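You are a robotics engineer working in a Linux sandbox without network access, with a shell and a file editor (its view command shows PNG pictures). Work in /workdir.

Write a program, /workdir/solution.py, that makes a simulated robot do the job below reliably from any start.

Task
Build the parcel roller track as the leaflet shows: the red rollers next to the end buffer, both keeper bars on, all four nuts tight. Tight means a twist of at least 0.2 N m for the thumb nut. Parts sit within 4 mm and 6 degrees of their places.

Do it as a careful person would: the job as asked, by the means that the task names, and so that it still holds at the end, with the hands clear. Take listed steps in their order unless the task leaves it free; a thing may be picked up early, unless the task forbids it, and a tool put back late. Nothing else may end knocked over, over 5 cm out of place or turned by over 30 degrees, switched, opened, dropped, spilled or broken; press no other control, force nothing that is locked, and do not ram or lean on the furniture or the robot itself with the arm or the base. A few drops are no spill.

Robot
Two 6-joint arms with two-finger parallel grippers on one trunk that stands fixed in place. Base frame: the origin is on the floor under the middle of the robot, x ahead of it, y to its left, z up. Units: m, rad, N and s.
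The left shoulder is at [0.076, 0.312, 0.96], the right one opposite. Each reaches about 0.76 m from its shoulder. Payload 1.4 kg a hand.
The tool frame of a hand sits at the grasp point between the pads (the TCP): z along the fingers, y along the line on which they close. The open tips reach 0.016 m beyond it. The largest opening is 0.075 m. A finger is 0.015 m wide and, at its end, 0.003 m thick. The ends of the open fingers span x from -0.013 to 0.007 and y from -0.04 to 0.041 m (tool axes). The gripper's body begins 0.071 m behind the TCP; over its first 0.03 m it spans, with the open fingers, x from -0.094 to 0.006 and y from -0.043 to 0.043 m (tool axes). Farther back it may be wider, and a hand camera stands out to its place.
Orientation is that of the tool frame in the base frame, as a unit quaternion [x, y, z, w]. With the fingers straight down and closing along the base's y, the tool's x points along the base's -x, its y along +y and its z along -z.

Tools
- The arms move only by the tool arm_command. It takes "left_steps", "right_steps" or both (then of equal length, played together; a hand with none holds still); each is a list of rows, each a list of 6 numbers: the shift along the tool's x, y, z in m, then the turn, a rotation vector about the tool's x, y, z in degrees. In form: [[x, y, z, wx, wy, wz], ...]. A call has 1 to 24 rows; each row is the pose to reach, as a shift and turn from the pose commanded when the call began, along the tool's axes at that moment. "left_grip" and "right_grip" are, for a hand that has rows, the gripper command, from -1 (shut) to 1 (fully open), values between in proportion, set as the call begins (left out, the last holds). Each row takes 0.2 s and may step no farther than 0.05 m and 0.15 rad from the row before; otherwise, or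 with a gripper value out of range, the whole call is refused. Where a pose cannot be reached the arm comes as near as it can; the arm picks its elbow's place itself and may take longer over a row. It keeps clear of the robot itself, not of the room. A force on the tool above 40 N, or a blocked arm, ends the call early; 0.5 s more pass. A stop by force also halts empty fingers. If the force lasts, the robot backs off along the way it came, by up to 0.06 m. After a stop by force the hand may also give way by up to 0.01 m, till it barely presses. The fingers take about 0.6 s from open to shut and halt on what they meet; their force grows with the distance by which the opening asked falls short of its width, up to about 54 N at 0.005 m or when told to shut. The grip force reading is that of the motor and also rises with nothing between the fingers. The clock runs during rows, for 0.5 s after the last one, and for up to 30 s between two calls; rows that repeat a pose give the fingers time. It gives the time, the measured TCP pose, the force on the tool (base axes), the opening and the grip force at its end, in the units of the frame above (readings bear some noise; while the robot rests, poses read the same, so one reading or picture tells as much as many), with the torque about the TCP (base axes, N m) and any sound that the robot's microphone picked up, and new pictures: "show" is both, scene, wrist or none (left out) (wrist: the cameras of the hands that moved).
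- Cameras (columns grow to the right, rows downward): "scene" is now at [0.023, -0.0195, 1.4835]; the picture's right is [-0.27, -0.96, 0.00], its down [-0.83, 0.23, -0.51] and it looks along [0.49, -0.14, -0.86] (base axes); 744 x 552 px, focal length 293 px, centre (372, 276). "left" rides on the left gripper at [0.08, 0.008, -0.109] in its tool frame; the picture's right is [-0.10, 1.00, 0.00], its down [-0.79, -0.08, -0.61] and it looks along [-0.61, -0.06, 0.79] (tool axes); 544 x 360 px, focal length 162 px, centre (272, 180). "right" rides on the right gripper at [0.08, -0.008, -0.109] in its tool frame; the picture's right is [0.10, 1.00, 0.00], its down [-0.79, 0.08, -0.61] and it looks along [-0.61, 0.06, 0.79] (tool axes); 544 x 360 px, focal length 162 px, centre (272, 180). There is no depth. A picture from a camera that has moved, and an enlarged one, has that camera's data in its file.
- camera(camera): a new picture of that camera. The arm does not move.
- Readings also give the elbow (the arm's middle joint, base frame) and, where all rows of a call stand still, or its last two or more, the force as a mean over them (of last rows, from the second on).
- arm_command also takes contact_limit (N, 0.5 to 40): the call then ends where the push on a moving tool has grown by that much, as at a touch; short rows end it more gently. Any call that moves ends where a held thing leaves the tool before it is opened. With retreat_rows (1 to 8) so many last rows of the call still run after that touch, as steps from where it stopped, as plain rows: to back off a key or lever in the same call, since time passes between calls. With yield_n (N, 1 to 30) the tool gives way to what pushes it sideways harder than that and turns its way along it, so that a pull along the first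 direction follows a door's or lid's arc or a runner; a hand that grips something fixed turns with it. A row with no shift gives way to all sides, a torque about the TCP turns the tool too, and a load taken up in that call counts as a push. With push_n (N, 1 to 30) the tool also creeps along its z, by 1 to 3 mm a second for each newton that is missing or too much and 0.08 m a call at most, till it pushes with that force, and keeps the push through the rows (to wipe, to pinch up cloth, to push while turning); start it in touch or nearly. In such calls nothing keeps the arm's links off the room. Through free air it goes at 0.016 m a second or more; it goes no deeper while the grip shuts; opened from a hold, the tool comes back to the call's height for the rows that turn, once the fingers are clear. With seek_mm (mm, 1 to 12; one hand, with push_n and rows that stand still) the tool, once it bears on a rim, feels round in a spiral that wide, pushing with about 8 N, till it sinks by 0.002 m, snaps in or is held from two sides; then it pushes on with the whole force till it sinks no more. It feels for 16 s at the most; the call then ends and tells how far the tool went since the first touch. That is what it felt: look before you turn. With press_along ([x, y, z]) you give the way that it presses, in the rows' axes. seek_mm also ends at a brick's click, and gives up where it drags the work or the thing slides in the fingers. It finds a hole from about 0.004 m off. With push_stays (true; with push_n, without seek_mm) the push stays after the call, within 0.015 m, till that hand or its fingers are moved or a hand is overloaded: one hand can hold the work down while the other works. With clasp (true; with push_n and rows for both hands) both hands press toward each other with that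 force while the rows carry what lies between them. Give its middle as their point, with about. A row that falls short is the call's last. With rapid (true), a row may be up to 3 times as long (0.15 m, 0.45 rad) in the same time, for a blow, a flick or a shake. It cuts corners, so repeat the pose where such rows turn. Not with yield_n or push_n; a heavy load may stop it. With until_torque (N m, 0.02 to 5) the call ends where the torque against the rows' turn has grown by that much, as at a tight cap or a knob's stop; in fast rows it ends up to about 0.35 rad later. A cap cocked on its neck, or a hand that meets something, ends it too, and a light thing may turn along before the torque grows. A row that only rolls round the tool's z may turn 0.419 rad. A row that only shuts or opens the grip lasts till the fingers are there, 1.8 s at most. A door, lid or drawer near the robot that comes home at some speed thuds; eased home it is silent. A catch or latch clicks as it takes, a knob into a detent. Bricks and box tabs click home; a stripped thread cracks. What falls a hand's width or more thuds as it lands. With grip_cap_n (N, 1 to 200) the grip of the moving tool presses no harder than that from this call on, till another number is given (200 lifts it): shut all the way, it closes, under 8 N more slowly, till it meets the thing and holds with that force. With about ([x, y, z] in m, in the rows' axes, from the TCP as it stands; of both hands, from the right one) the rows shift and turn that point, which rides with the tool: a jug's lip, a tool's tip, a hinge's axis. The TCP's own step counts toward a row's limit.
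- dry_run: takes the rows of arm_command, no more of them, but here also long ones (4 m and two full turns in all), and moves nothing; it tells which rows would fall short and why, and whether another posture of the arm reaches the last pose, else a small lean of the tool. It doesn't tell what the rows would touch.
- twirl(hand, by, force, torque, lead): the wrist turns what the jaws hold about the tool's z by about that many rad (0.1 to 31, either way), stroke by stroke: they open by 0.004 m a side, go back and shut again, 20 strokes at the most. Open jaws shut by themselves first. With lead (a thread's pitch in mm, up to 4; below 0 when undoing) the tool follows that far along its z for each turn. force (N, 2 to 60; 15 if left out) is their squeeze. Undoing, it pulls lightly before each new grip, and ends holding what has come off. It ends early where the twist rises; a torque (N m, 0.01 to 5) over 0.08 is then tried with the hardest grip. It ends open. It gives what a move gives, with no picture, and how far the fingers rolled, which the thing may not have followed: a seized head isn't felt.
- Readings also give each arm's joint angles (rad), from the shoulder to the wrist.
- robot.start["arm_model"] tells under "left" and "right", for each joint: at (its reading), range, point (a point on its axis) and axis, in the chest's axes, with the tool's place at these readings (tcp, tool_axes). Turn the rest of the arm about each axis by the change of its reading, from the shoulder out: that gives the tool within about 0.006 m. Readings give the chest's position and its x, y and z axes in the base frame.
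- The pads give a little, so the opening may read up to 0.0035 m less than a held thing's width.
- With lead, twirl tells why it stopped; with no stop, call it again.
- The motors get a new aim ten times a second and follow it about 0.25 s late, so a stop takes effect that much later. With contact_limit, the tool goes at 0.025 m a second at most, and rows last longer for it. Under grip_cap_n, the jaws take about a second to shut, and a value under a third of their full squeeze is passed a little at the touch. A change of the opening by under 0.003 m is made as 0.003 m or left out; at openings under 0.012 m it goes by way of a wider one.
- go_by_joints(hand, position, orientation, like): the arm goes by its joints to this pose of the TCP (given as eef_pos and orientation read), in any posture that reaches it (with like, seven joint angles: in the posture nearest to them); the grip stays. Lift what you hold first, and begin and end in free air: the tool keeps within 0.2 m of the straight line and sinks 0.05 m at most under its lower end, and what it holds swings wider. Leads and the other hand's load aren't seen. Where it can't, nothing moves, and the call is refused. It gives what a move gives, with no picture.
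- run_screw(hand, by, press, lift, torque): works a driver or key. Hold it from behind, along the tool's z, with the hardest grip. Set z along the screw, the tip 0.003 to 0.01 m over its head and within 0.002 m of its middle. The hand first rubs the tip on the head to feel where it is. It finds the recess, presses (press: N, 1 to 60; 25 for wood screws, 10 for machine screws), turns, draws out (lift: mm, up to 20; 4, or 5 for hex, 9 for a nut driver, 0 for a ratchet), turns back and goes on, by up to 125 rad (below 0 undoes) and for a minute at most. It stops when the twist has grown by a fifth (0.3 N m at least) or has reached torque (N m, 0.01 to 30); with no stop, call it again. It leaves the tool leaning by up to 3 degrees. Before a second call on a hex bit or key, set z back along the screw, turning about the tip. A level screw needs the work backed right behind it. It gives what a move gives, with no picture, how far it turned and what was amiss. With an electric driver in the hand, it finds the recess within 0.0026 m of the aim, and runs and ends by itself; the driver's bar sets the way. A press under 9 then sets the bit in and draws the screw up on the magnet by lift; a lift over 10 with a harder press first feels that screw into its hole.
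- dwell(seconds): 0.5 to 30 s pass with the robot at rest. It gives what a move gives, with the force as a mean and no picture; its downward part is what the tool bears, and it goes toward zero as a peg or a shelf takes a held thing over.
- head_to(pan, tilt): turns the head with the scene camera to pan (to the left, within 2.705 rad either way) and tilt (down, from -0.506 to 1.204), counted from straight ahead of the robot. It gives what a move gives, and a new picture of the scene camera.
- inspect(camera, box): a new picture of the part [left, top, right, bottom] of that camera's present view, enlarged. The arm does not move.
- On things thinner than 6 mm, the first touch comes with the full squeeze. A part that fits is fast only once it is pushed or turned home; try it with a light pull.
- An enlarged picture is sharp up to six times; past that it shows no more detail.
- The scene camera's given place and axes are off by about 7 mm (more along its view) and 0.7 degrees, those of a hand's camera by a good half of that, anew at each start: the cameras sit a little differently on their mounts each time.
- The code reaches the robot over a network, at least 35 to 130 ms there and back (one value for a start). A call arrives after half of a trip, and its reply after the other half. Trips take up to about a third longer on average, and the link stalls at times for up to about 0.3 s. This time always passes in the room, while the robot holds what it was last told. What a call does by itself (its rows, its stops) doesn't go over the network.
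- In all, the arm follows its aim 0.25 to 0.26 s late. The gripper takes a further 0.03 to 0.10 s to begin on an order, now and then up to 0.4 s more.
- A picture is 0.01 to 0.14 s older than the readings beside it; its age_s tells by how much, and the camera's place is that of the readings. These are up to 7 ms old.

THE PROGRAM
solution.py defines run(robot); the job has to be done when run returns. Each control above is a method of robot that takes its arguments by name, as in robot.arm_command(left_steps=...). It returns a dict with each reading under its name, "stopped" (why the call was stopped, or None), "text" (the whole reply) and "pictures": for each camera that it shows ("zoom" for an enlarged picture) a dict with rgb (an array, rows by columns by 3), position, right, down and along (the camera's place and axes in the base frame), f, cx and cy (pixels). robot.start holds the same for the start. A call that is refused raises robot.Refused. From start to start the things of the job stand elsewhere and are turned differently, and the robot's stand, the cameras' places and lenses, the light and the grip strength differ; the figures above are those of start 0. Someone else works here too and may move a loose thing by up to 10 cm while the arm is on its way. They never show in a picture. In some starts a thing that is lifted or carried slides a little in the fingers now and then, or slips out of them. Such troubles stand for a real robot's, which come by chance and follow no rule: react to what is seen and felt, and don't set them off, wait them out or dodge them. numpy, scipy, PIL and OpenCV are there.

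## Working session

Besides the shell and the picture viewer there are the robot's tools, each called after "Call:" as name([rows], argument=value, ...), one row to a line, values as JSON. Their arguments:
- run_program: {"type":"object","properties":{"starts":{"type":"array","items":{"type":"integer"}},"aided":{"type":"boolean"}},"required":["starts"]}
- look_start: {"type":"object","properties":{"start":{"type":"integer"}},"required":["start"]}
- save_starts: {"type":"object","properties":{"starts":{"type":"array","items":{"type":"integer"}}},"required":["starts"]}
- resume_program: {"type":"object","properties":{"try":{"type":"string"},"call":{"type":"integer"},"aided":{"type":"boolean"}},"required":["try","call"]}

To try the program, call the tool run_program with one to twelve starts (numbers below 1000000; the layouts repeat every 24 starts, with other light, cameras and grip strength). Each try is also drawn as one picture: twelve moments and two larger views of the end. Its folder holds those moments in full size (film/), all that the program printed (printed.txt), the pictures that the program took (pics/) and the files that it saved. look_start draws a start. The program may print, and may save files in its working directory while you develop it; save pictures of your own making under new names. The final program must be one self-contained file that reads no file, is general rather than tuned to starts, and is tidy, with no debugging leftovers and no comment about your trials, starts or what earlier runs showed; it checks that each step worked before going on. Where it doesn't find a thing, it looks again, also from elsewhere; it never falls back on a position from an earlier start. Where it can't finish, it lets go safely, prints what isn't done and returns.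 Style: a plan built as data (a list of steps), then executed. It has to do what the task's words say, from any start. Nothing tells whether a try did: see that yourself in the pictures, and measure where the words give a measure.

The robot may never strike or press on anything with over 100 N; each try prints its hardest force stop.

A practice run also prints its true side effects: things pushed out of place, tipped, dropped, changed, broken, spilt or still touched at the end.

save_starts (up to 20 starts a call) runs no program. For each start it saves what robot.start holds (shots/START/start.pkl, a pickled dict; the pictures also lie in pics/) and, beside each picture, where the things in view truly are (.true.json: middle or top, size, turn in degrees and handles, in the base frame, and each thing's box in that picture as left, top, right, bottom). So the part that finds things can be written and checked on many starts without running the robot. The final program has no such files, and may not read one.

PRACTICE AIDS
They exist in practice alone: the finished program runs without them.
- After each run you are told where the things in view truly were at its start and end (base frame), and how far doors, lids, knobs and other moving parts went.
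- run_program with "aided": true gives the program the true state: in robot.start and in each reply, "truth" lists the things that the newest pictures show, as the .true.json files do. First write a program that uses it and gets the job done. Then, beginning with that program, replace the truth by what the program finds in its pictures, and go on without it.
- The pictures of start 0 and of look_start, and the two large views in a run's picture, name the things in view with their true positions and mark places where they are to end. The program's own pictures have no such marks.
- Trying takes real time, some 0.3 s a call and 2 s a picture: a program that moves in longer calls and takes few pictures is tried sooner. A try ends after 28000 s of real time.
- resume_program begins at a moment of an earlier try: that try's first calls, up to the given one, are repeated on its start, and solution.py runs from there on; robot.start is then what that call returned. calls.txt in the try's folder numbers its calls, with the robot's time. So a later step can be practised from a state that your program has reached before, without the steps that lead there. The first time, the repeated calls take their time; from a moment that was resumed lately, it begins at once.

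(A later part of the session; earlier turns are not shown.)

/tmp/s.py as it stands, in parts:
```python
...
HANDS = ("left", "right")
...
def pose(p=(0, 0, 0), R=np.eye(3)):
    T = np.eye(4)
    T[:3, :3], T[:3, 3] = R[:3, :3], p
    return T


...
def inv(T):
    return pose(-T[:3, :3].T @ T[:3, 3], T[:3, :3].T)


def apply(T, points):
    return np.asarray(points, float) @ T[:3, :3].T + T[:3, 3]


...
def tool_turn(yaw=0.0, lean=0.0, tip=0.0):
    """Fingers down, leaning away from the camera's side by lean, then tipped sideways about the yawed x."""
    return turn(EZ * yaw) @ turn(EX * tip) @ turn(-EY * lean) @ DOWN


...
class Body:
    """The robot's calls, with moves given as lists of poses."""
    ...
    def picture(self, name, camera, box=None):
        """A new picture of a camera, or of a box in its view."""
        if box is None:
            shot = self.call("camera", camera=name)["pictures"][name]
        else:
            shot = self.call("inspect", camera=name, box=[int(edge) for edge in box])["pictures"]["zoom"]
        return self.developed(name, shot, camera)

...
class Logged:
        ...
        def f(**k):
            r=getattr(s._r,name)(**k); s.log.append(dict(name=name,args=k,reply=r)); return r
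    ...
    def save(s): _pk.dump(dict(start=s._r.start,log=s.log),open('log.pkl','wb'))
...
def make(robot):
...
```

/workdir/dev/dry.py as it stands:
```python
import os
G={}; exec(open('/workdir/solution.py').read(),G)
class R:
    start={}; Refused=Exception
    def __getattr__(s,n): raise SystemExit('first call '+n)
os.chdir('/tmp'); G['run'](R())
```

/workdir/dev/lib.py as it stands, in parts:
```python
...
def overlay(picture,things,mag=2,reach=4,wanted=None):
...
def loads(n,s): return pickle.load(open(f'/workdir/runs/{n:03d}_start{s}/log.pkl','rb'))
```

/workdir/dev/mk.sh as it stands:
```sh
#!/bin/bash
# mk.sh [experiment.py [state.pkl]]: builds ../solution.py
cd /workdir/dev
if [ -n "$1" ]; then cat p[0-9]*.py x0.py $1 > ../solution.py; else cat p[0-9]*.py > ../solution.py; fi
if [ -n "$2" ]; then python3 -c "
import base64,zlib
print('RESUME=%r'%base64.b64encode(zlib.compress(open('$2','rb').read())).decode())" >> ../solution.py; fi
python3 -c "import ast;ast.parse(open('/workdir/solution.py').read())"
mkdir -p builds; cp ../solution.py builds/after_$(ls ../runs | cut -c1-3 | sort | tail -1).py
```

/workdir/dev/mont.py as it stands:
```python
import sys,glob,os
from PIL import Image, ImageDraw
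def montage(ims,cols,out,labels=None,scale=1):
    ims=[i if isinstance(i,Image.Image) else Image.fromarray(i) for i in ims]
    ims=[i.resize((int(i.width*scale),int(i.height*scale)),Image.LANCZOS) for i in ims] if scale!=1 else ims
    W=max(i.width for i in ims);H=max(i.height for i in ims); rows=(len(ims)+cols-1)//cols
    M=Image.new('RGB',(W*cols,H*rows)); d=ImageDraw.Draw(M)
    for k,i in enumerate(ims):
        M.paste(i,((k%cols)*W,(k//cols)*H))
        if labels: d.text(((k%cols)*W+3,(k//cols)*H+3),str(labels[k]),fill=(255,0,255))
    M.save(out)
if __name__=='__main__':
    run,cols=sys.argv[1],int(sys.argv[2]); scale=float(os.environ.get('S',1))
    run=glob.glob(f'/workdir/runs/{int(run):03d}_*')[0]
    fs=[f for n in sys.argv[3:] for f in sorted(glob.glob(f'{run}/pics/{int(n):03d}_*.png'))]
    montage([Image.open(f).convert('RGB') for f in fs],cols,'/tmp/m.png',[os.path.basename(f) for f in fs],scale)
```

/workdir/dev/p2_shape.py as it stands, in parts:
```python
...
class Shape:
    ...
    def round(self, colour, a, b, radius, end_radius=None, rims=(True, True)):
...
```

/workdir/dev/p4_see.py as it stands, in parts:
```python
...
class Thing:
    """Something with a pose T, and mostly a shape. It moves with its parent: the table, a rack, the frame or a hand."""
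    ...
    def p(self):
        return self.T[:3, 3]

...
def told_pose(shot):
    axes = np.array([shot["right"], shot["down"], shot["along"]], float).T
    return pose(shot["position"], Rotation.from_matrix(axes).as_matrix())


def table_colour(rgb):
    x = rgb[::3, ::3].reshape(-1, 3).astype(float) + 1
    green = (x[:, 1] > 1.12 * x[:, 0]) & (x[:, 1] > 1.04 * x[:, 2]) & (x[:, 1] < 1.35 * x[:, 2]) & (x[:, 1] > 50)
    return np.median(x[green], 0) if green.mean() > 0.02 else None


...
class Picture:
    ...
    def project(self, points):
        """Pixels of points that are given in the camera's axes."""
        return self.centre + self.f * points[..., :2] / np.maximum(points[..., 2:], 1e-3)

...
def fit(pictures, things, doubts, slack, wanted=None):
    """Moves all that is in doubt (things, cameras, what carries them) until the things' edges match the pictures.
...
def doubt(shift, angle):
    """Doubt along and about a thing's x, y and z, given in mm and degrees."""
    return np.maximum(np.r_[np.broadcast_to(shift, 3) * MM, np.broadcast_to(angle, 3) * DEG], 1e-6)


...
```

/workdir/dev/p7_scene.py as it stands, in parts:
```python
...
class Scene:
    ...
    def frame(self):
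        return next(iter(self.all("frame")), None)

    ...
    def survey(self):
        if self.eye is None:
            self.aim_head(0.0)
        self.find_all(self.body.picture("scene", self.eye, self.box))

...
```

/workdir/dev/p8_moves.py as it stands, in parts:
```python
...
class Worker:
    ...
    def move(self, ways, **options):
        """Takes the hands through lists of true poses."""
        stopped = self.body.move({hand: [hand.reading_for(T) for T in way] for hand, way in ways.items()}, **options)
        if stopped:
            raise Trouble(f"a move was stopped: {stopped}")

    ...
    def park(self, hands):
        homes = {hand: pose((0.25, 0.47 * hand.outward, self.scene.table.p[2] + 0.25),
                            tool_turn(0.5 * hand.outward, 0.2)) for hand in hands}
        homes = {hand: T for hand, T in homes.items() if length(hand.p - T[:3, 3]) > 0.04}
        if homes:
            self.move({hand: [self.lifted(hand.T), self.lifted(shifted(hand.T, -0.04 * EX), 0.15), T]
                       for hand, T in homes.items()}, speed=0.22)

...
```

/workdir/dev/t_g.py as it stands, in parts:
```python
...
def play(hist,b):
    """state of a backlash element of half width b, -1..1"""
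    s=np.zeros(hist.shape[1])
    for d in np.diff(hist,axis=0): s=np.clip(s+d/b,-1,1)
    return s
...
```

```bash
cd /workdir/dev && tail -3 ../runs/009_start0/printed.txt; tail -3 ../runs/009_start2/printed.txt; cat > t_h.py <<'EOF'
from lib import *
ims=[]
for s in range(12):
    start=loads(7,s)['start']; b=Body(type('R',(),{'start':start})); txt=''
    for h in b.hands:
        shot=start['pictures'][h.side]; g=table_colour(start['pictures']['scene']['rgb'])
        lens=Thing('camera',h.camera.T); pic=Picture(shot,lens,g); T0=h.T; things=[h]+h.fingers
        share=fit([pic],things,{h:doubt(4,0)},(0.06,0.04,0.02,0.015),h.fingers)
        txt+='  %s %.2f '%(h.side,share)+str(np.round((inv(T0)@h.T)[:3,3]*1e3,1))+' cam '+str(np.round(h.camera.local[:3,3]*1e3,1))+' f %.1f'%shot['f']
        if s in(0,2): ims.append(overlay(pic,things,mag=1.4,wanted=h.fingers))
    print(s,txt)
montage(ims,2,'/tmp/m.png')
EOF
python3 t_h.py
```

```text
  seated   0.0  -0.4  -0.0   0.0  -0.0   0.0 0.5486111111111112
left [-0.2406  0.6417  1.1175 -0.5414 -0.0651 -2.0328]  19.4  -7.6  -1.9   0.3  -0.8   0.0   1.7  -2.8  -1.6   0.0   0.1  -0.1 [ 0.0823  0.0113 -0.1084]
right [ 0.6313  0.8365 -0.5132  5.1376  2.0238 -3.6611]  21.9  -1.3   3.0  -0.3  -0.3   0.1   3.2  -1.5   0.2  -0.1   0.0   0.5 [ 0.0853 -0.007  -0.1081]
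  seated   0.1   0.2  -0.0   0.0   0.0   0.1 0.5241379310344828
left [-0.2832  1.1865  1.0625  2.2795 -2.3643  2.0946]   5.6  13.7   2.7   0.4  -1.1   0.0   2.3  -2.2  -0.8  -0.0  -0.2  -0.4 [ 0.081   0.0072 -0.1061]
right [-0.402   0.1588  0.3435 -3.5512 -0.815   1.4531] -29.4   7.9   8.3  -0.2   0.1  -0.1   4.6   2.1  -0.2   0.1  -0.0   0.2 [ 0.0823 -0.0079 -0.1099]
0   left 0.10 [ 0.8 -1.4  0.3] cam [  80.8    7.6 -110.4] f 162.5  right 0.54 [-6.3 -0.8  1.2] cam [  80.7   -8.2 -109.4] f 162.5
1   left 0.30 [-2.6  0.2 -1.4] cam [  80.8    7.7 -110.5] f 162.5  right 0.36 [ 1.5 -2.3  0.9] cam [  81.1   -8.  -109.4] f 162.5
2   left 0.31 [-1.1 -0.5 -1.3] cam [  80.6    7.3 -110. ] f 162.5  right 0.52 [-1.5 -0.1  1.2] cam [  81.    -8.  -109.5] f 162.5
3   left 0.33 [ 1.5 -2.9 -1.9] cam [  80.4    7.5 -110.1] f 162.5  right 0.59 [1.  1.4 3.6] cam [  81.    -8.1 -109.6] f 162.5
4   left 0.58 [-2.7  1.4  1.4] cam [  80.6    7.7 -110.2] f 162.5  right 0.64 [-1.7 -5.5  3.5] cam [  80.8   -8.  -109.4] f 162.5
5   left 0.34 [ 1.3 -1.7  1.1] cam [  80.7    7.9 -110.1] f 162.5  right 0.57 [-2.2 -0.9  2.7] cam [  80.9   -7.9 -109.8] f 162.5
6   left 0.43 [-0.4  2.   2.2] cam [  80.5    7.5 -110.4] f 162.5  right 0.55 [ 3.8  1.6 -2.3] cam [  80.9   -8.3 -109.3] f 162.5
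7   left 0.27 [-3.7 -0.7 -2.6] cam [  80.7    7.7 -110. ] f 162.5  right 0.57 [ 4.6 -0.8 -0.8] cam [  80.8   -7.9 -109.3] f 162.5
8   left 0.47 [-1.7 -3.3 -3.4] cam [  80.6    7.7 -110.2] f 162.5  right 0.50 [-1.5 -1.4 -2.1] cam [  81.    -8.3 -109.7] f 162.5
9   left 0.20 [-0.5  1.  -0.1] cam [  79.8    7.5 -109.2] f 162.5  right 0.44 [-1.4 -0.6 -1.3] cam [  81.2   -7.8 -109.6] f 162.5
10   left 0.34 [-0.3  2.4 -0.3] cam [  80.5    7.8 -110.5] f 162.5  right 0.59 [ 0.5  1.  -5.4] cam [  81.    -8.  -109.6] f 162.5
11   left 0.45 [-1.3 -0.4 -3. ] cam [  80.8    8.  -110.2] f 162.5  right 0.59 [-0.   0.8 -1. ] cam [  80.8   -8.1 -109.5] f 162.5
```

View /tmp/m.png

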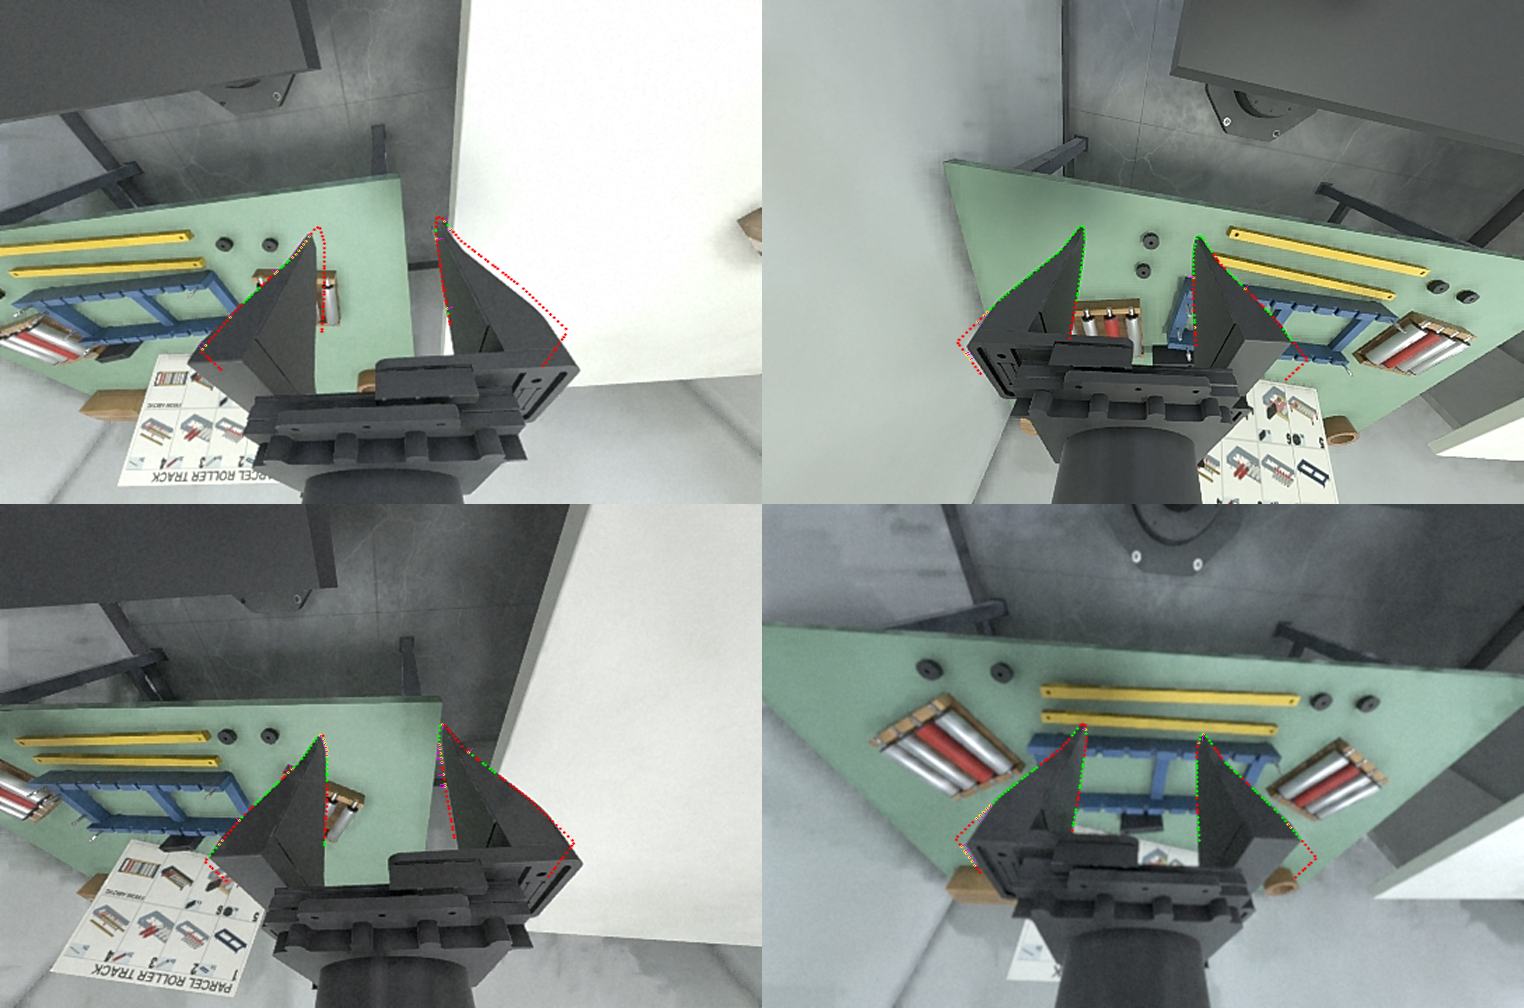

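```bash
cd /workdir/dev && cat > e13.py <<'EOF'
def run(robot):
    robot=Logged(robot)
    try:
        j=make(robot); s=j.scene
        j.park(j.hands); s.survey(); f=s.frame.p
        j.move({h:[pose((0.36,f[1]+0.1*h.outward+0.12*h.outward,s.table.p[2]+0.17),tool_turn(-0.0*h.outward,-0.15))] for h in j.hands})
        for opening in (0.075,0.039,0.016):
            j.body.play({h:[h.aim]*3 for h in j.hands},opening=opening)
            for h in j.hands:
                pic=j.body.picture(h.side,h.camera)
                c=pic.project(apply(inv(h.camera.local),[0,0,0.002])); half=pic.size/(8 if opening>0.05 else 9)
                j.body.picture(h.side,h.camera,np.r_[c-half,c+half])
    finally:
        robot.save()
EOF
./mk.sh e13.py && python3 dry.py
```

```text
Traceback (most recent call last):
  File "/workdir/dev/dry.py", line 6, in <module>
    os.chdir('/tmp'); G['run'](R())
                      ~~~~~~~~^^^^^
  File "<string>", line 1574, in run
  File "<string>", line 1560, in make
  File "<string>", line 1052, in __init__
  File "<string>", line 723, in __init__
  File "<string>", line 665, in __init__
  File "<string>", line 587, in __init__
KeyError: 'arm_model'
```

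Call:
run_program(starts=[0,1,2,3,4,5,6,7])

```text
start 0: the program ran to its end; ended at 13 s after 18 calls; force stops 0; side effects: none; picture: runs/020_start0/film.png
truly, at the start (base frame, m): steel roller middle [0.572, 0.327, 0.765], turned -100.0 degrees; steel roller middle [0.564, 0.283, 0.765], turned -100.0 degrees; steel roller middle [0.549, 0.194, 0.765], turned -100.0 degrees; steel roller middle [0.611, -0.401, 0.765], turned -77.0 degrees; steel roller middle [0.632, -0.489, 0.765], turned -77.0 degrees; steel roller middle [0.642, -0.533, 0.765], turned -77.0 degrees; brake roller middle [0.556, 0.239, 0.765], turned -100.0 degrees; brake roller middle [0.622, -0.445, 0.765], turned -77.0 degrees; keeper bar middle [0.353, -0.084, 0.748], turned -93.0 degrees; keeper bar middle [0.412, -0.099, 0.748], turned -94.0 degrees; end buffer middle [0.677, -0.297, 0.765], turned -171.0 degrees; thumb nut middle [0.389, 0.169, 0.749], turned -17.0 degrees; thumb nut middle [0.402, 0.253, 0.749], turned -78.0 degrees; thumb nut middle [0.447, -0.409, 0.749], turned -70.0 degrees; thumb nut middle [0.382, -0.408, 0.749], turned -25.0 degrees; pen tray middle [0.02, 0.686, 0.854], turned -44.0 degrees
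truly, at the end (base frame, m): steel roller middle [0.572, 0.327, 0.765], turned -100.0 degrees; steel roller middle [0.564, 0.283, 0.765], turned -100.0 degrees; steel roller middle [0.549, 0.194, 0.765], turned -100.0 degrees; steel roller middle [0.611, -0.401, 0.765], turned -77.0 degrees; steel roller middle [0.632, -0.489, 0.765], turned -77.0 degrees; steel roller middle [0.642, -0.533, 0.765], turned -77.0 degrees; brake roller middle [0.556, 0.239, 0.765], turned -100.0 degrees; brake roller middle [0.622, -0.445, 0.765], turned -77.0 degrees; keeper bar middle [0.353, -0.084, 0.748], turned -93.0 degrees; keeper bar middle [0.412, -0.099, 0.748], turned -94.0 degrees; end buffer middle [0.677, -0.297, 0.765], turned -171.0 degrees; thumb nut middle [0.389, 0.169, 0.749], turned -17.0 degrees; thumb nut middle [0.402, 0.253, 0.749], turned -78.0 degrees; thumb nut middle [0.447, -0.409, 0.749], turned -70.0 degrees; thumb nut middle [0.382, -0.408, 0.749], turned -25.0 degrees; roller rest middle [0.56, 0.26, 0.754], turned -100.0 degrees

start 1: the program ran to its end; ended at 15 s after 19 calls; force stops 0; side effects: none; picture: runs/020_start1/film.png
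truly, at the start (base frame, m): steel roller middle [0.593, 0.346, 0.765], turned -117.0 degrees; steel roller middle [0.573, 0.306, 0.765], turned -117.0 degrees; steel roller middle [0.531, 0.227, 0.765], turned -117.0 degrees; steel roller middle [0.548, -0.374, 0.765], turned -107.0 degrees; steel roller middle [0.523, -0.461, 0.765], turned -107.0 degrees; steel roller middle [0.51, -0.504, 0.765], turned -107.0 degrees; brake roller middle [0.552, 0.267, 0.765], turned -117.0 degrees; brake roller middle [0.536, -0.418, 0.765], turned -107.0 degrees; keeper bar middle [0.354, -0.056, 0.748], turned -94.0 degrees; keeper bar middle [0.413, -0.003, 0.748], turned -93.0 degrees; end buffer middle [0.688, -0.217, 0.765], turned 158.0 degrees; thumb nut middle [0.346, 0.2, 0.749], turned 107.0 degrees; thumb nut middle [0.401, 0.269, 0.749], turned 10.0 degrees; thumb nut middle [0.367, -0.292, 0.749], turned -52.0 degrees; thumb nut middle [0.365, -0.364, 0.749], turned -110.0 degrees; roller rest middle [0.529, -0.438, 0.754], turned -107.0 degrees
truly, at the end (base frame, m): steel roller middle [0.593, 0.346, 0.765], turned -117.0 degrees; steel roller middle [0.573, 0.306, 0.765], turned -117.0 degrees; steel roller middle [0.531, 0.227, 0.765], turned -117.0 degrees; steel roller middle [0.548, -0.374, 0.765], turned -107.0 degrees; steel roller middle [0.523, -0.461, 0.765], turned -107.0 degrees; steel roller middle [0.51, -0.504, 0.765], turned -107.0 degrees; brake roller middle [0.552, 0.267, 0.765], turned -117.0 degrees; brake roller middle [0.536, -0.418, 0.765], turned -107.0 degrees; keeper bar middle [0.354, -0.056, 0.748], turned -94.0 degrees; keeper bar middle [0.413, -0.003, 0.748], turned -93.0 degrees; end buffer middle [0.688, -0.217,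 0.765], turned 158.0 degrees; thumb nut middle [0.346, 0.2, 0.749], turned 107.0 degrees; thumb nut middle [0.401, 0.269, 0.749], turned 10.0 degrees; thumb nut middle [0.367, -0.292, 0.749], turned -52.0 degrees; thumb nut middle [0.365, -0.364, 0.749], turned -110.0 degrees; roller rest middle [0.562, 0.286, 0.754], turned -117.0 degrees

start 2: the program ran to its end; ended at 16 s after 19 calls; force stops 0; side effects: none; picture: runs/020_start2/film.png
truly, at the start (base frame, m): steel roller middle [0.58, 0.366, 0.765], turned -120.0 degrees; steel roller middle [0.558, 0.327, 0.765], turned -120.0 degrees; steel roller middle [0.513, 0.249, 0.765], turned -120.0 degrees; steel roller middle [0.467, -0.366, 0.765], turned -60.0 degrees; steel roller middle [0.512, -0.444, 0.765], turned -60.0 degrees; steel roller middle [0.534, -0.483, 0.765], turned -60.0 degrees; brake roller middle [0.535, 0.288, 0.765], turned -120.0 degrees; brake roller middle [0.49, -0.405, 0.765], turned -60.0 degrees; keeper bar middle [0.367, -0.047, 0.748], turned -89.0 degrees; keeper bar middle [0.417, -0.056, 0.748], turned -91.0 degrees; end buffer middle [0.674, -0.075, 0.765], turned -170.0 degrees; thumb nut middle [0.363, 0.191, 0.749], turned 156.0 degrees; thumb nut middle [0.362, 0.27, 0.749], turned 88.0 degrees; thumb nut middle [0.348, -0.295, 0.749], turned 71.0 degrees; thumb nut middle [0.35, -0.393, 0.749], turned -159.0 degrees; track frame middle [0.535, -0.062, 0.777], turned -90.0 degrees
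truly, at the end (base frame, m): steel roller middle [0.58, 0.366, 0.765], turned -120.0 degrees; steel roller middle [0.558, 0.327, 0.765], turned -120.0 degrees; steel roller middle [0.513, 0.249, 0.765], turned -120.0 degrees; steel roller middle [0.467, -0.366, 0.765], turned -60.0 degrees; steel roller middle [0.512, -0.444, 0.765], turned -60.0 degrees; steel roller middle [0.534, -0.483, 0.765], turned -60.0 degrees; brake roller middle [0.535, 0.288, 0.765], turned -120.0 degrees; brake roller middle [0.49, -0.405, 0.765], turned -60.0 degrees; keeper bar middle [0.367, -0.047, 0.748], turned -89.0 degrees; keeper bar middle [0.417, -0.056, 0.748], turned -91.0 degrees; end buffer middle [0.674, -0.075, 0.765], turned -170.0 degrees; thumb nut middle [0.363, 0.191, 0.749], turned 156.0 degrees; thumb nut middle [0.362, 0.27, 0.749], turned 88.0 degrees; thumb nut middle [0.348, -0.295, 0.749], turned 71.0 degrees; thumb nut middle [0.35, -0.393, 0.749], turned -159.0 degrees; roller rest middle [0.5, -0.424, 0.754], turned -60.0 degrees

start 3: the program ran to its end; ended at 14 s after 18 calls; force stops 0; side effects: none; picture: runs/020_start3/film.png
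truly, at the start (base frame, m): steel roller middle [0.555, 0.28, 0.765], turned -86.0 degrees; steel roller middle [0.558, 0.235, 0.765], turned -86.0 degrees; steel roller middle [0.564, 0.145, 0.765], turned -86.0 degrees; steel roller middle [0.541, -0.417, 0.765], turned -84.0 degrees; steel roller middle [0.551, -0.506, 0.765], turned -84.0 degrees; steel roller middle [0.556, -0.551, 0.765], turned -84.0 degrees; brake roller middle [0.561, 0.19, 0.765], turned -86.0 degrees; brake roller middle [0.546, -0.461, 0.765], turned -84.0 degrees; keeper bar middle [0.355, -0.109, 0.748], turned -92.0 degrees; keeper bar middle [0.411, -0.085, 0.748], turned -87.0 degrees; end buffer middle [0.684, -0.266, 0.765], turned -42.0 degrees; thumb nut middle [0.353, 0.148, 0.749], turned -34.0 degrees; thumb nut middle [0.411, 0.238, 0.749], turned -30.0 degrees; thumb nut middle [0.383, -0.358, 0.749], turned -167.0 degrees; thumb nut middle [0.338, -0.452, 0.749], turned -140.0 degrees; roller rest middle [0.548, -0.483, 0.754], turned -84.0 degrees
truly, at the end (base frame, m): steel roller middle [0.555, 0.28, 0.765], turned -86.0 degrees; steel roller middle [0.558, 0.235, 0.765], turned -86.0 degrees; steel roller middle [0.564, 0.145, 0.765], turned -86.0 degrees; steel roller middle [0.541, -0.417, 0.765], turned -84.0 degrees; steel roller middle [0.551, -0.506, 0.765], turned -84.0 degrees; steel roller middle [0.556, -0.551, 0.765], turned -84.0 degrees; brake roller middle [0.561, 0.19, 0.765], turned -86.0 degrees; brake roller middle [0.546, -0.461, 0.765], turned -84.0 degrees; keeper bar middle [0.355, -0.109, 0.748], turned -92.0 degrees; keeper bar middle [0.411, -0.085, 0.748], turned -87.0 degrees; end buffer middle [0.684, -0.266, 0.765], turned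 -42.0 degrees; thumb nut middle [0.353, 0.148, 0.749], turned -34.0 degrees; thumb nut middle [0.411, 0.238, 0.749], turned -30.0 degrees; thumb nut middle [0.383, -0.358, 0.749], turned -167.0 degrees; thumb nut middle [0.338, -0.452, 0.749], turned -140.0 degrees; roller rest middle [0.559, 0.212, 0.754], turned -86.0 degrees

start 4: the program ran to its end; ended at 19 s after 19 calls; force stops 0; side effects: none; picture: runs/020_start4/film.png
truly, at the start (base frame, m): steel roller middle [0.643, 0.319, 0.765], turned -93.0 degrees; steel roller middle [0.641, 0.274, 0.765], turned -93.0 degrees; steel roller middle [0.637, 0.184, 0.765], turned -93.0 degrees; steel roller middle [0.538, -0.397, 0.765], turned -96.0 degrees; steel roller middle [0.529, -0.486, 0.765], turned -96.0 degrees; steel roller middle [0.524, -0.531, 0.765], turned -96.0 degrees; brake roller middle [0.639, 0.229, 0.765], turned -93.0 degrees; brake roller middle [0.533, -0.442, 0.765], turned -96.0 degrees; keeper bar middle [0.367, -0.095, 0.748], turned -88.0 degrees; keeper bar middle [0.42, -0.109, 0.748], turned -90.0 degrees; end buffer middle [0.654, -0.372, 0.765], turned -175.0 degrees; thumb nut middle [0.446, 0.14, 0.749], turned 135.0 degrees; thumb nut middle [0.438, 0.247, 0.749], turned -96.0 degrees; thumb nut middle [0.376, -0.339, 0.749], turned -1.0 degrees; thumb nut middle [0.395, -0.449, 0.749], turned -5.0 degrees; roller rest middle [0.531, -0.463, 0.754], turned -96.0 degrees
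truly, at the end (base frame, m): steel roller middle [0.643, 0.319, 0.765], turned -93.0 degrees; steel roller middle [0.641, 0.274, 0.765], turned -93.0 degrees; steel roller middle [0.637, 0.184, 0.765], turned -93.0 degrees; steel roller middle [0.538, -0.397, 0.765], turned -96.0 degrees; steel roller middle [0.529, -0.486, 0.765], turned -96.0 degrees; steel roller middle [0.524, -0.531, 0.765], turned -96.0 degrees; brake roller middle [0.639, 0.229, 0.765], turned -93.0 degrees; brake roller middle [0.533, -0.442, 0.765], turned -96.0 degrees; keeper bar middle [0.367, -0.095, 0.748], turned -88.0 degrees; keeper bar middle [0.42, -0.109, 0.748], turned -90.0 degrees; end buffer middle [0.654, -0.372, 0.765], turned -175.0 degrees; thumb nut middle [0.446, 0.14, 0.749], turned 135.0 degrees; thumb nut middle [0.438, 0.247, 0.749], turned -96.0 degrees; thumb nut middle [0.376, -0.339, 0.749], turned -1.0 degrees; thumb nut middle [0.395, -0.449, 0.749], turned -5.0 degrees; roller rest middle [0.531, -0.463, 0.754], turned -96.0 degrees

start 5: the program ran to its end; ended at 18 s after 19 calls; force stops 0; side effects: none; picture: runs/020_start5/film.png
truly, at the start (base frame, m): steel roller middle [0.515, 0.314, 0.765], turned -66.0 degrees; steel roller middle [0.533, 0.273, 0.765], turned -66.0 degrees; steel roller middle [0.569, 0.191, 0.765], turned -66.0 degrees; steel roller middle [0.523, -0.393, 0.765], turned -95.0 degrees; steel roller middle [0.515, -0.483, 0.765], turned -95.0 degrees; steel roller middle [0.511, -0.528, 0.765], turned -95.0 degrees; brake roller middle [0.551, 0.232, 0.765], turned -66.0 degrees; brake roller middle [0.519, -0.438, 0.765], turned -95.0 degrees; keeper bar middle [0.343, -0.112, 0.748],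 turned -92.0 degrees; keeper bar middle [0.401, -0.102, 0.748], turned -89.0 degrees; end buffer middle [0.648, -0.228, 0.765], turned -2.0 degrees; thumb nut middle [0.353, 0.12, 0.749], turned 102.0 degrees; thumb nut middle [0.354, 0.187, 0.749], turned -147.0 degrees; thumb nut middle [0.364, -0.354, 0.749], turned 54.0 degrees; thumb nut middle [0.356, -0.407, 0.749], turned 1.0 degrees; roller rest middle [0.542, 0.252, 0.754], turned -66.0 degrees
truly, at the end (base frame, m): steel roller middle [0.515, 0.314, 0.765], turned -66.0 degrees; steel roller middle [0.533, 0.273, 0.765], turned -66.0 degrees; steel roller middle [0.569, 0.191, 0.765], turned -66.0 degrees; steel roller middle [0.523, -0.393, 0.765], turned -95.0 degrees; steel roller middle [0.515, -0.483, 0.765], turned -95.0 degrees; steel roller middle [0.511, -0.528, 0.765], turned -95.0 degrees; brake roller middle [0.551, 0.232, 0.765], turned -66.0 degrees; brake roller middle [0.519, -0.438, 0.765], turned -95.0 degrees; keeper bar middle [0.343, -0.112, 0.748], turned -92.0 degrees; keeper bar middle [0.401, -0.102, 0.748], turned -89.0 degrees; end buffer middle [0.648, -0.228, 0.765], turned -2.0 degrees; thumb nut middle [0.353, 0.12, 0.749], turned 102.0 degrees; thumb nut middle [0.354, 0.187, 0.749], turned -147.0 degrees; thumb nut middle [0.364, -0.354, 0.749], turned 54.0 degrees; thumb nut middle [0.356, -0.407, 0.749], turned 1.0 degrees; roller rest middle [0.517, -0.46, 0.754], turned -95.0 degrees

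start 6: the program ran to its end; ended at 15 s after 19 calls; force stops 0; side effects: none; picture: runs/020_start6/film.png
truly, at the start (base frame, m): steel roller middle [0.6, 0.372, 0.765], turned -109.0 degrees; steel roller middle [0.585, 0.33, 0.765], turned -109.0 degrees; steel roller middle [0.556, 0.245, 0.765], turned -109.0 degrees; steel roller middle [0.572, -0.344, 0.765], turned -88.0 degrees; steel roller middle [0.575, -0.433, 0.765], turned -88.0 degrees; steel roller middle [0.577, -0.478, 0.765], turned -88.0 degrees; brake roller middle [0.571, 0.287, 0.765], turned -109.0 degrees; brake roller middle [0.573, -0.389, 0.765], turned -88.0 degrees; keeper bar middle [0.356, -0.062, 0.748], turned -95.0 degrees; keeper bar middle [0.412, -0.058, 0.748], turned -88.0 degrees; end buffer middle [0.703, -0.146, 0.765], turned -6.0 degrees; thumb nut middle [0.442, 0.208, 0.749], turned -86.0 degrees; thumb nut middle [0.37, 0.277, 0.749], turned -139.0 degrees; thumb nut middle [0.424, -0.315, 0.749], turned 51.0 degrees; thumb nut middle [0.339, -0.298, 0.749], turned -133.0 degrees; roller rest middle [0.574, -0.41, 0.754], turned -88.0 degrees
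truly, at the end (base frame, m): steel roller middle [0.6, 0.372, 0.765], turned -109.0 degrees; steel roller middle [0.585, 0.33, 0.765], turned -109.0 degrees; steel roller middle [0.556, 0.245, 0.765], turned -109.0 degrees; steel roller middle [0.572, -0.344, 0.765], turned -88.0 degrees; steel roller middle [0.575, -0.433, 0.765], turned -88.0 degrees; steel roller middle [0.577, -0.478, 0.765], turned -88.0 degrees; brake roller middle [0.571, 0.287, 0.765], turned -109.0 degrees; brake roller middle [0.573, -0.389, 0.765], turned -88.0 degrees; keeper bar middle [0.356, -0.062, 0.748], turned -95.0 degrees; keeper bar middle [0.412, -0.058, 0.748], turned -88.0 degrees; end buffer middle [0.703, -0.146, 0.765], turned -6.0 degrees; thumb nut middle [0.442, 0.208, 0.749], turned -86.0 degrees; thumb nut middle [0.37, 0.277, 0.749], turned -139.0 degrees; thumb nut middle [0.424, -0.315, 0.749], turned 51.0 degrees; thumb nut middle [0.339, -0.298, 0.749], turned -133.0 degrees; roller rest middle [0.574, -0.41, 0.754], turned -88.0 degrees

start 7: the program ran to its end; ended at 13 s after 18 calls; force stops 0; side effects: none; picture: runs/020_start7/film.png
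truly, at the start (base frame, m): steel roller middle [0.608, 0.296, 0.765], turned -123.0 degrees; steel roller middle [0.583, 0.259, 0.765], turned -123.0 degrees; steel roller middle [0.534, 0.183, 0.765], turned -123.0 degrees; steel roller middle [0.581, -0.426, 0.765], turned -111.0 degrees; steel roller middle [0.549, -0.511, 0.765], turned -111.0 degrees; steel roller middle [0.533, -0.553, 0.765], turned -111.0 degrees; brake roller middle [0.559, 0.221, 0.765], turned -123.0 degrees; brake roller middle [0.565, -0.469, 0.765], turned -111.0 degrees; keeper bar middle [0.354, -0.064, 0.748], turned -91.0 degrees; keeper bar middle [0.405, -0.089, 0.748], turned -91.0 degrees; end buffer middle [0.714, -0.31, 0.765], turned 175.0 degrees; thumb nut middle [0.413, 0.148, 0.749], turned -28.0 degrees; thumb nut middle [0.4, 0.208, 0.749], turned 19.0 degrees; thumb nut middle [0.413, -0.336, 0.749], turned -46.0 degrees; thumb nut middle [0.356, -0.404, 0.749], turned 15.0 degrees; pen tray middle [0.02, 0.686, 0.854], turned -44.0 degrees
truly, at the end (base frame, m): steel roller middle [0.608, 0.296, 0.765], turned -123.0 degrees; steel roller middle [0.583, 0.259, 0.765], turned -123.0 degrees; steel roller middle [0.534, 0.183, 0.765], turned -123.0 degrees; steel roller middle [0.581, -0.426, 0.765], turned -111.0 degrees; steel roller middle [0.549, -0.511, 0.765], turned -111.0 degrees; steel roller middle [0.533, -0.553, 0.765], turned -111.0 degrees; brake roller middle [0.559, 0.221, 0.765], turned -123.0 degrees; brake roller middle [0.565, -0.469, 0.765], turned -111.0 degrees; keeper bar middle [0.354, -0.064, 0.748], turned -91.0 degrees; keeper bar middle [0.405, -0.089, 0.748], turned -91.0 degrees; end buffer middle [0.714, -0.31, 0.765],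 turned 175.0 degrees; thumb nut middle [0.413, 0.148, 0.749], turned -28.0 degrees; thumb nut middle [0.4, 0.208, 0.749], turned 19.0 degrees; thumb nut middle [0.413, -0.336, 0.749], turned -46.0 degrees; thumb nut middle [0.356, -0.404, 0.749], turned 15.0 degrees; roller rest middle [0.571, 0.239, 0.754], turned -123.0 degrees
```

```bash
cd /workdir/dev && cat > t_h.py <<'EOF'
from lib import *
def data(s):
    L=loads(20,s); out={h:[] for h in HANDS}
    for l in L['log']:
        if l['name'] in('camera','inspect') and l['args']['camera'] in HANDS:
            side=l['args']['camera']; r=l['reply']; shot=r['pictures'][side if l['name']=='camera' else 'zoom']
            if side+'_eef_pos' in r: last=r
            read=pose(last[side+'_eef_pos'],Rotation.from_quat(last[side+'_orientation']).as_matrix())
            out[side].append(dict(shot=shot,opening=last[side+'_opening'],cam=inv(read)@told_pose(shot),zoom=l['name']=='inspect'))
        elif 'left_eef_pos' in l['reply']: last=l['reply']
    return out
if __name__=='__main__':
    d=data(0)['left']
    print([(x['opening'],x['shot']['f'],x['shot']['cx'],np.round(x['cam'][:3,3]*1e3,1)) for x in d])
    montage([(np.clip(x['shot']['rgb'][...,:3]/200,0,1)**0.6*255).astype(np.uint8) for x in d[::2]+d[1::2]+data(3)['right'][1::2]],3,'/tmp/m.png')
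EOF
python3 t_h.py
```

```text
[(0.075, 162.5, 272.0, array([  80.6,    7.6, -109.8])), (0.075, 649.9, 272.0, array([  80.6,    7.6, -109.8])), (0.0391, 162.5, 272.0, array([  80.8,    7.4, -110.1])), (0.0391, 730.5, 274.2, array([  80.8,    7.4, -110.1])), (0.016, 162.5, 272.0, array([  80.8,    7.5, -110.1])), (0.016, 730.5, 274.2, array([  80.8,    7.5, -110.1]))]
```

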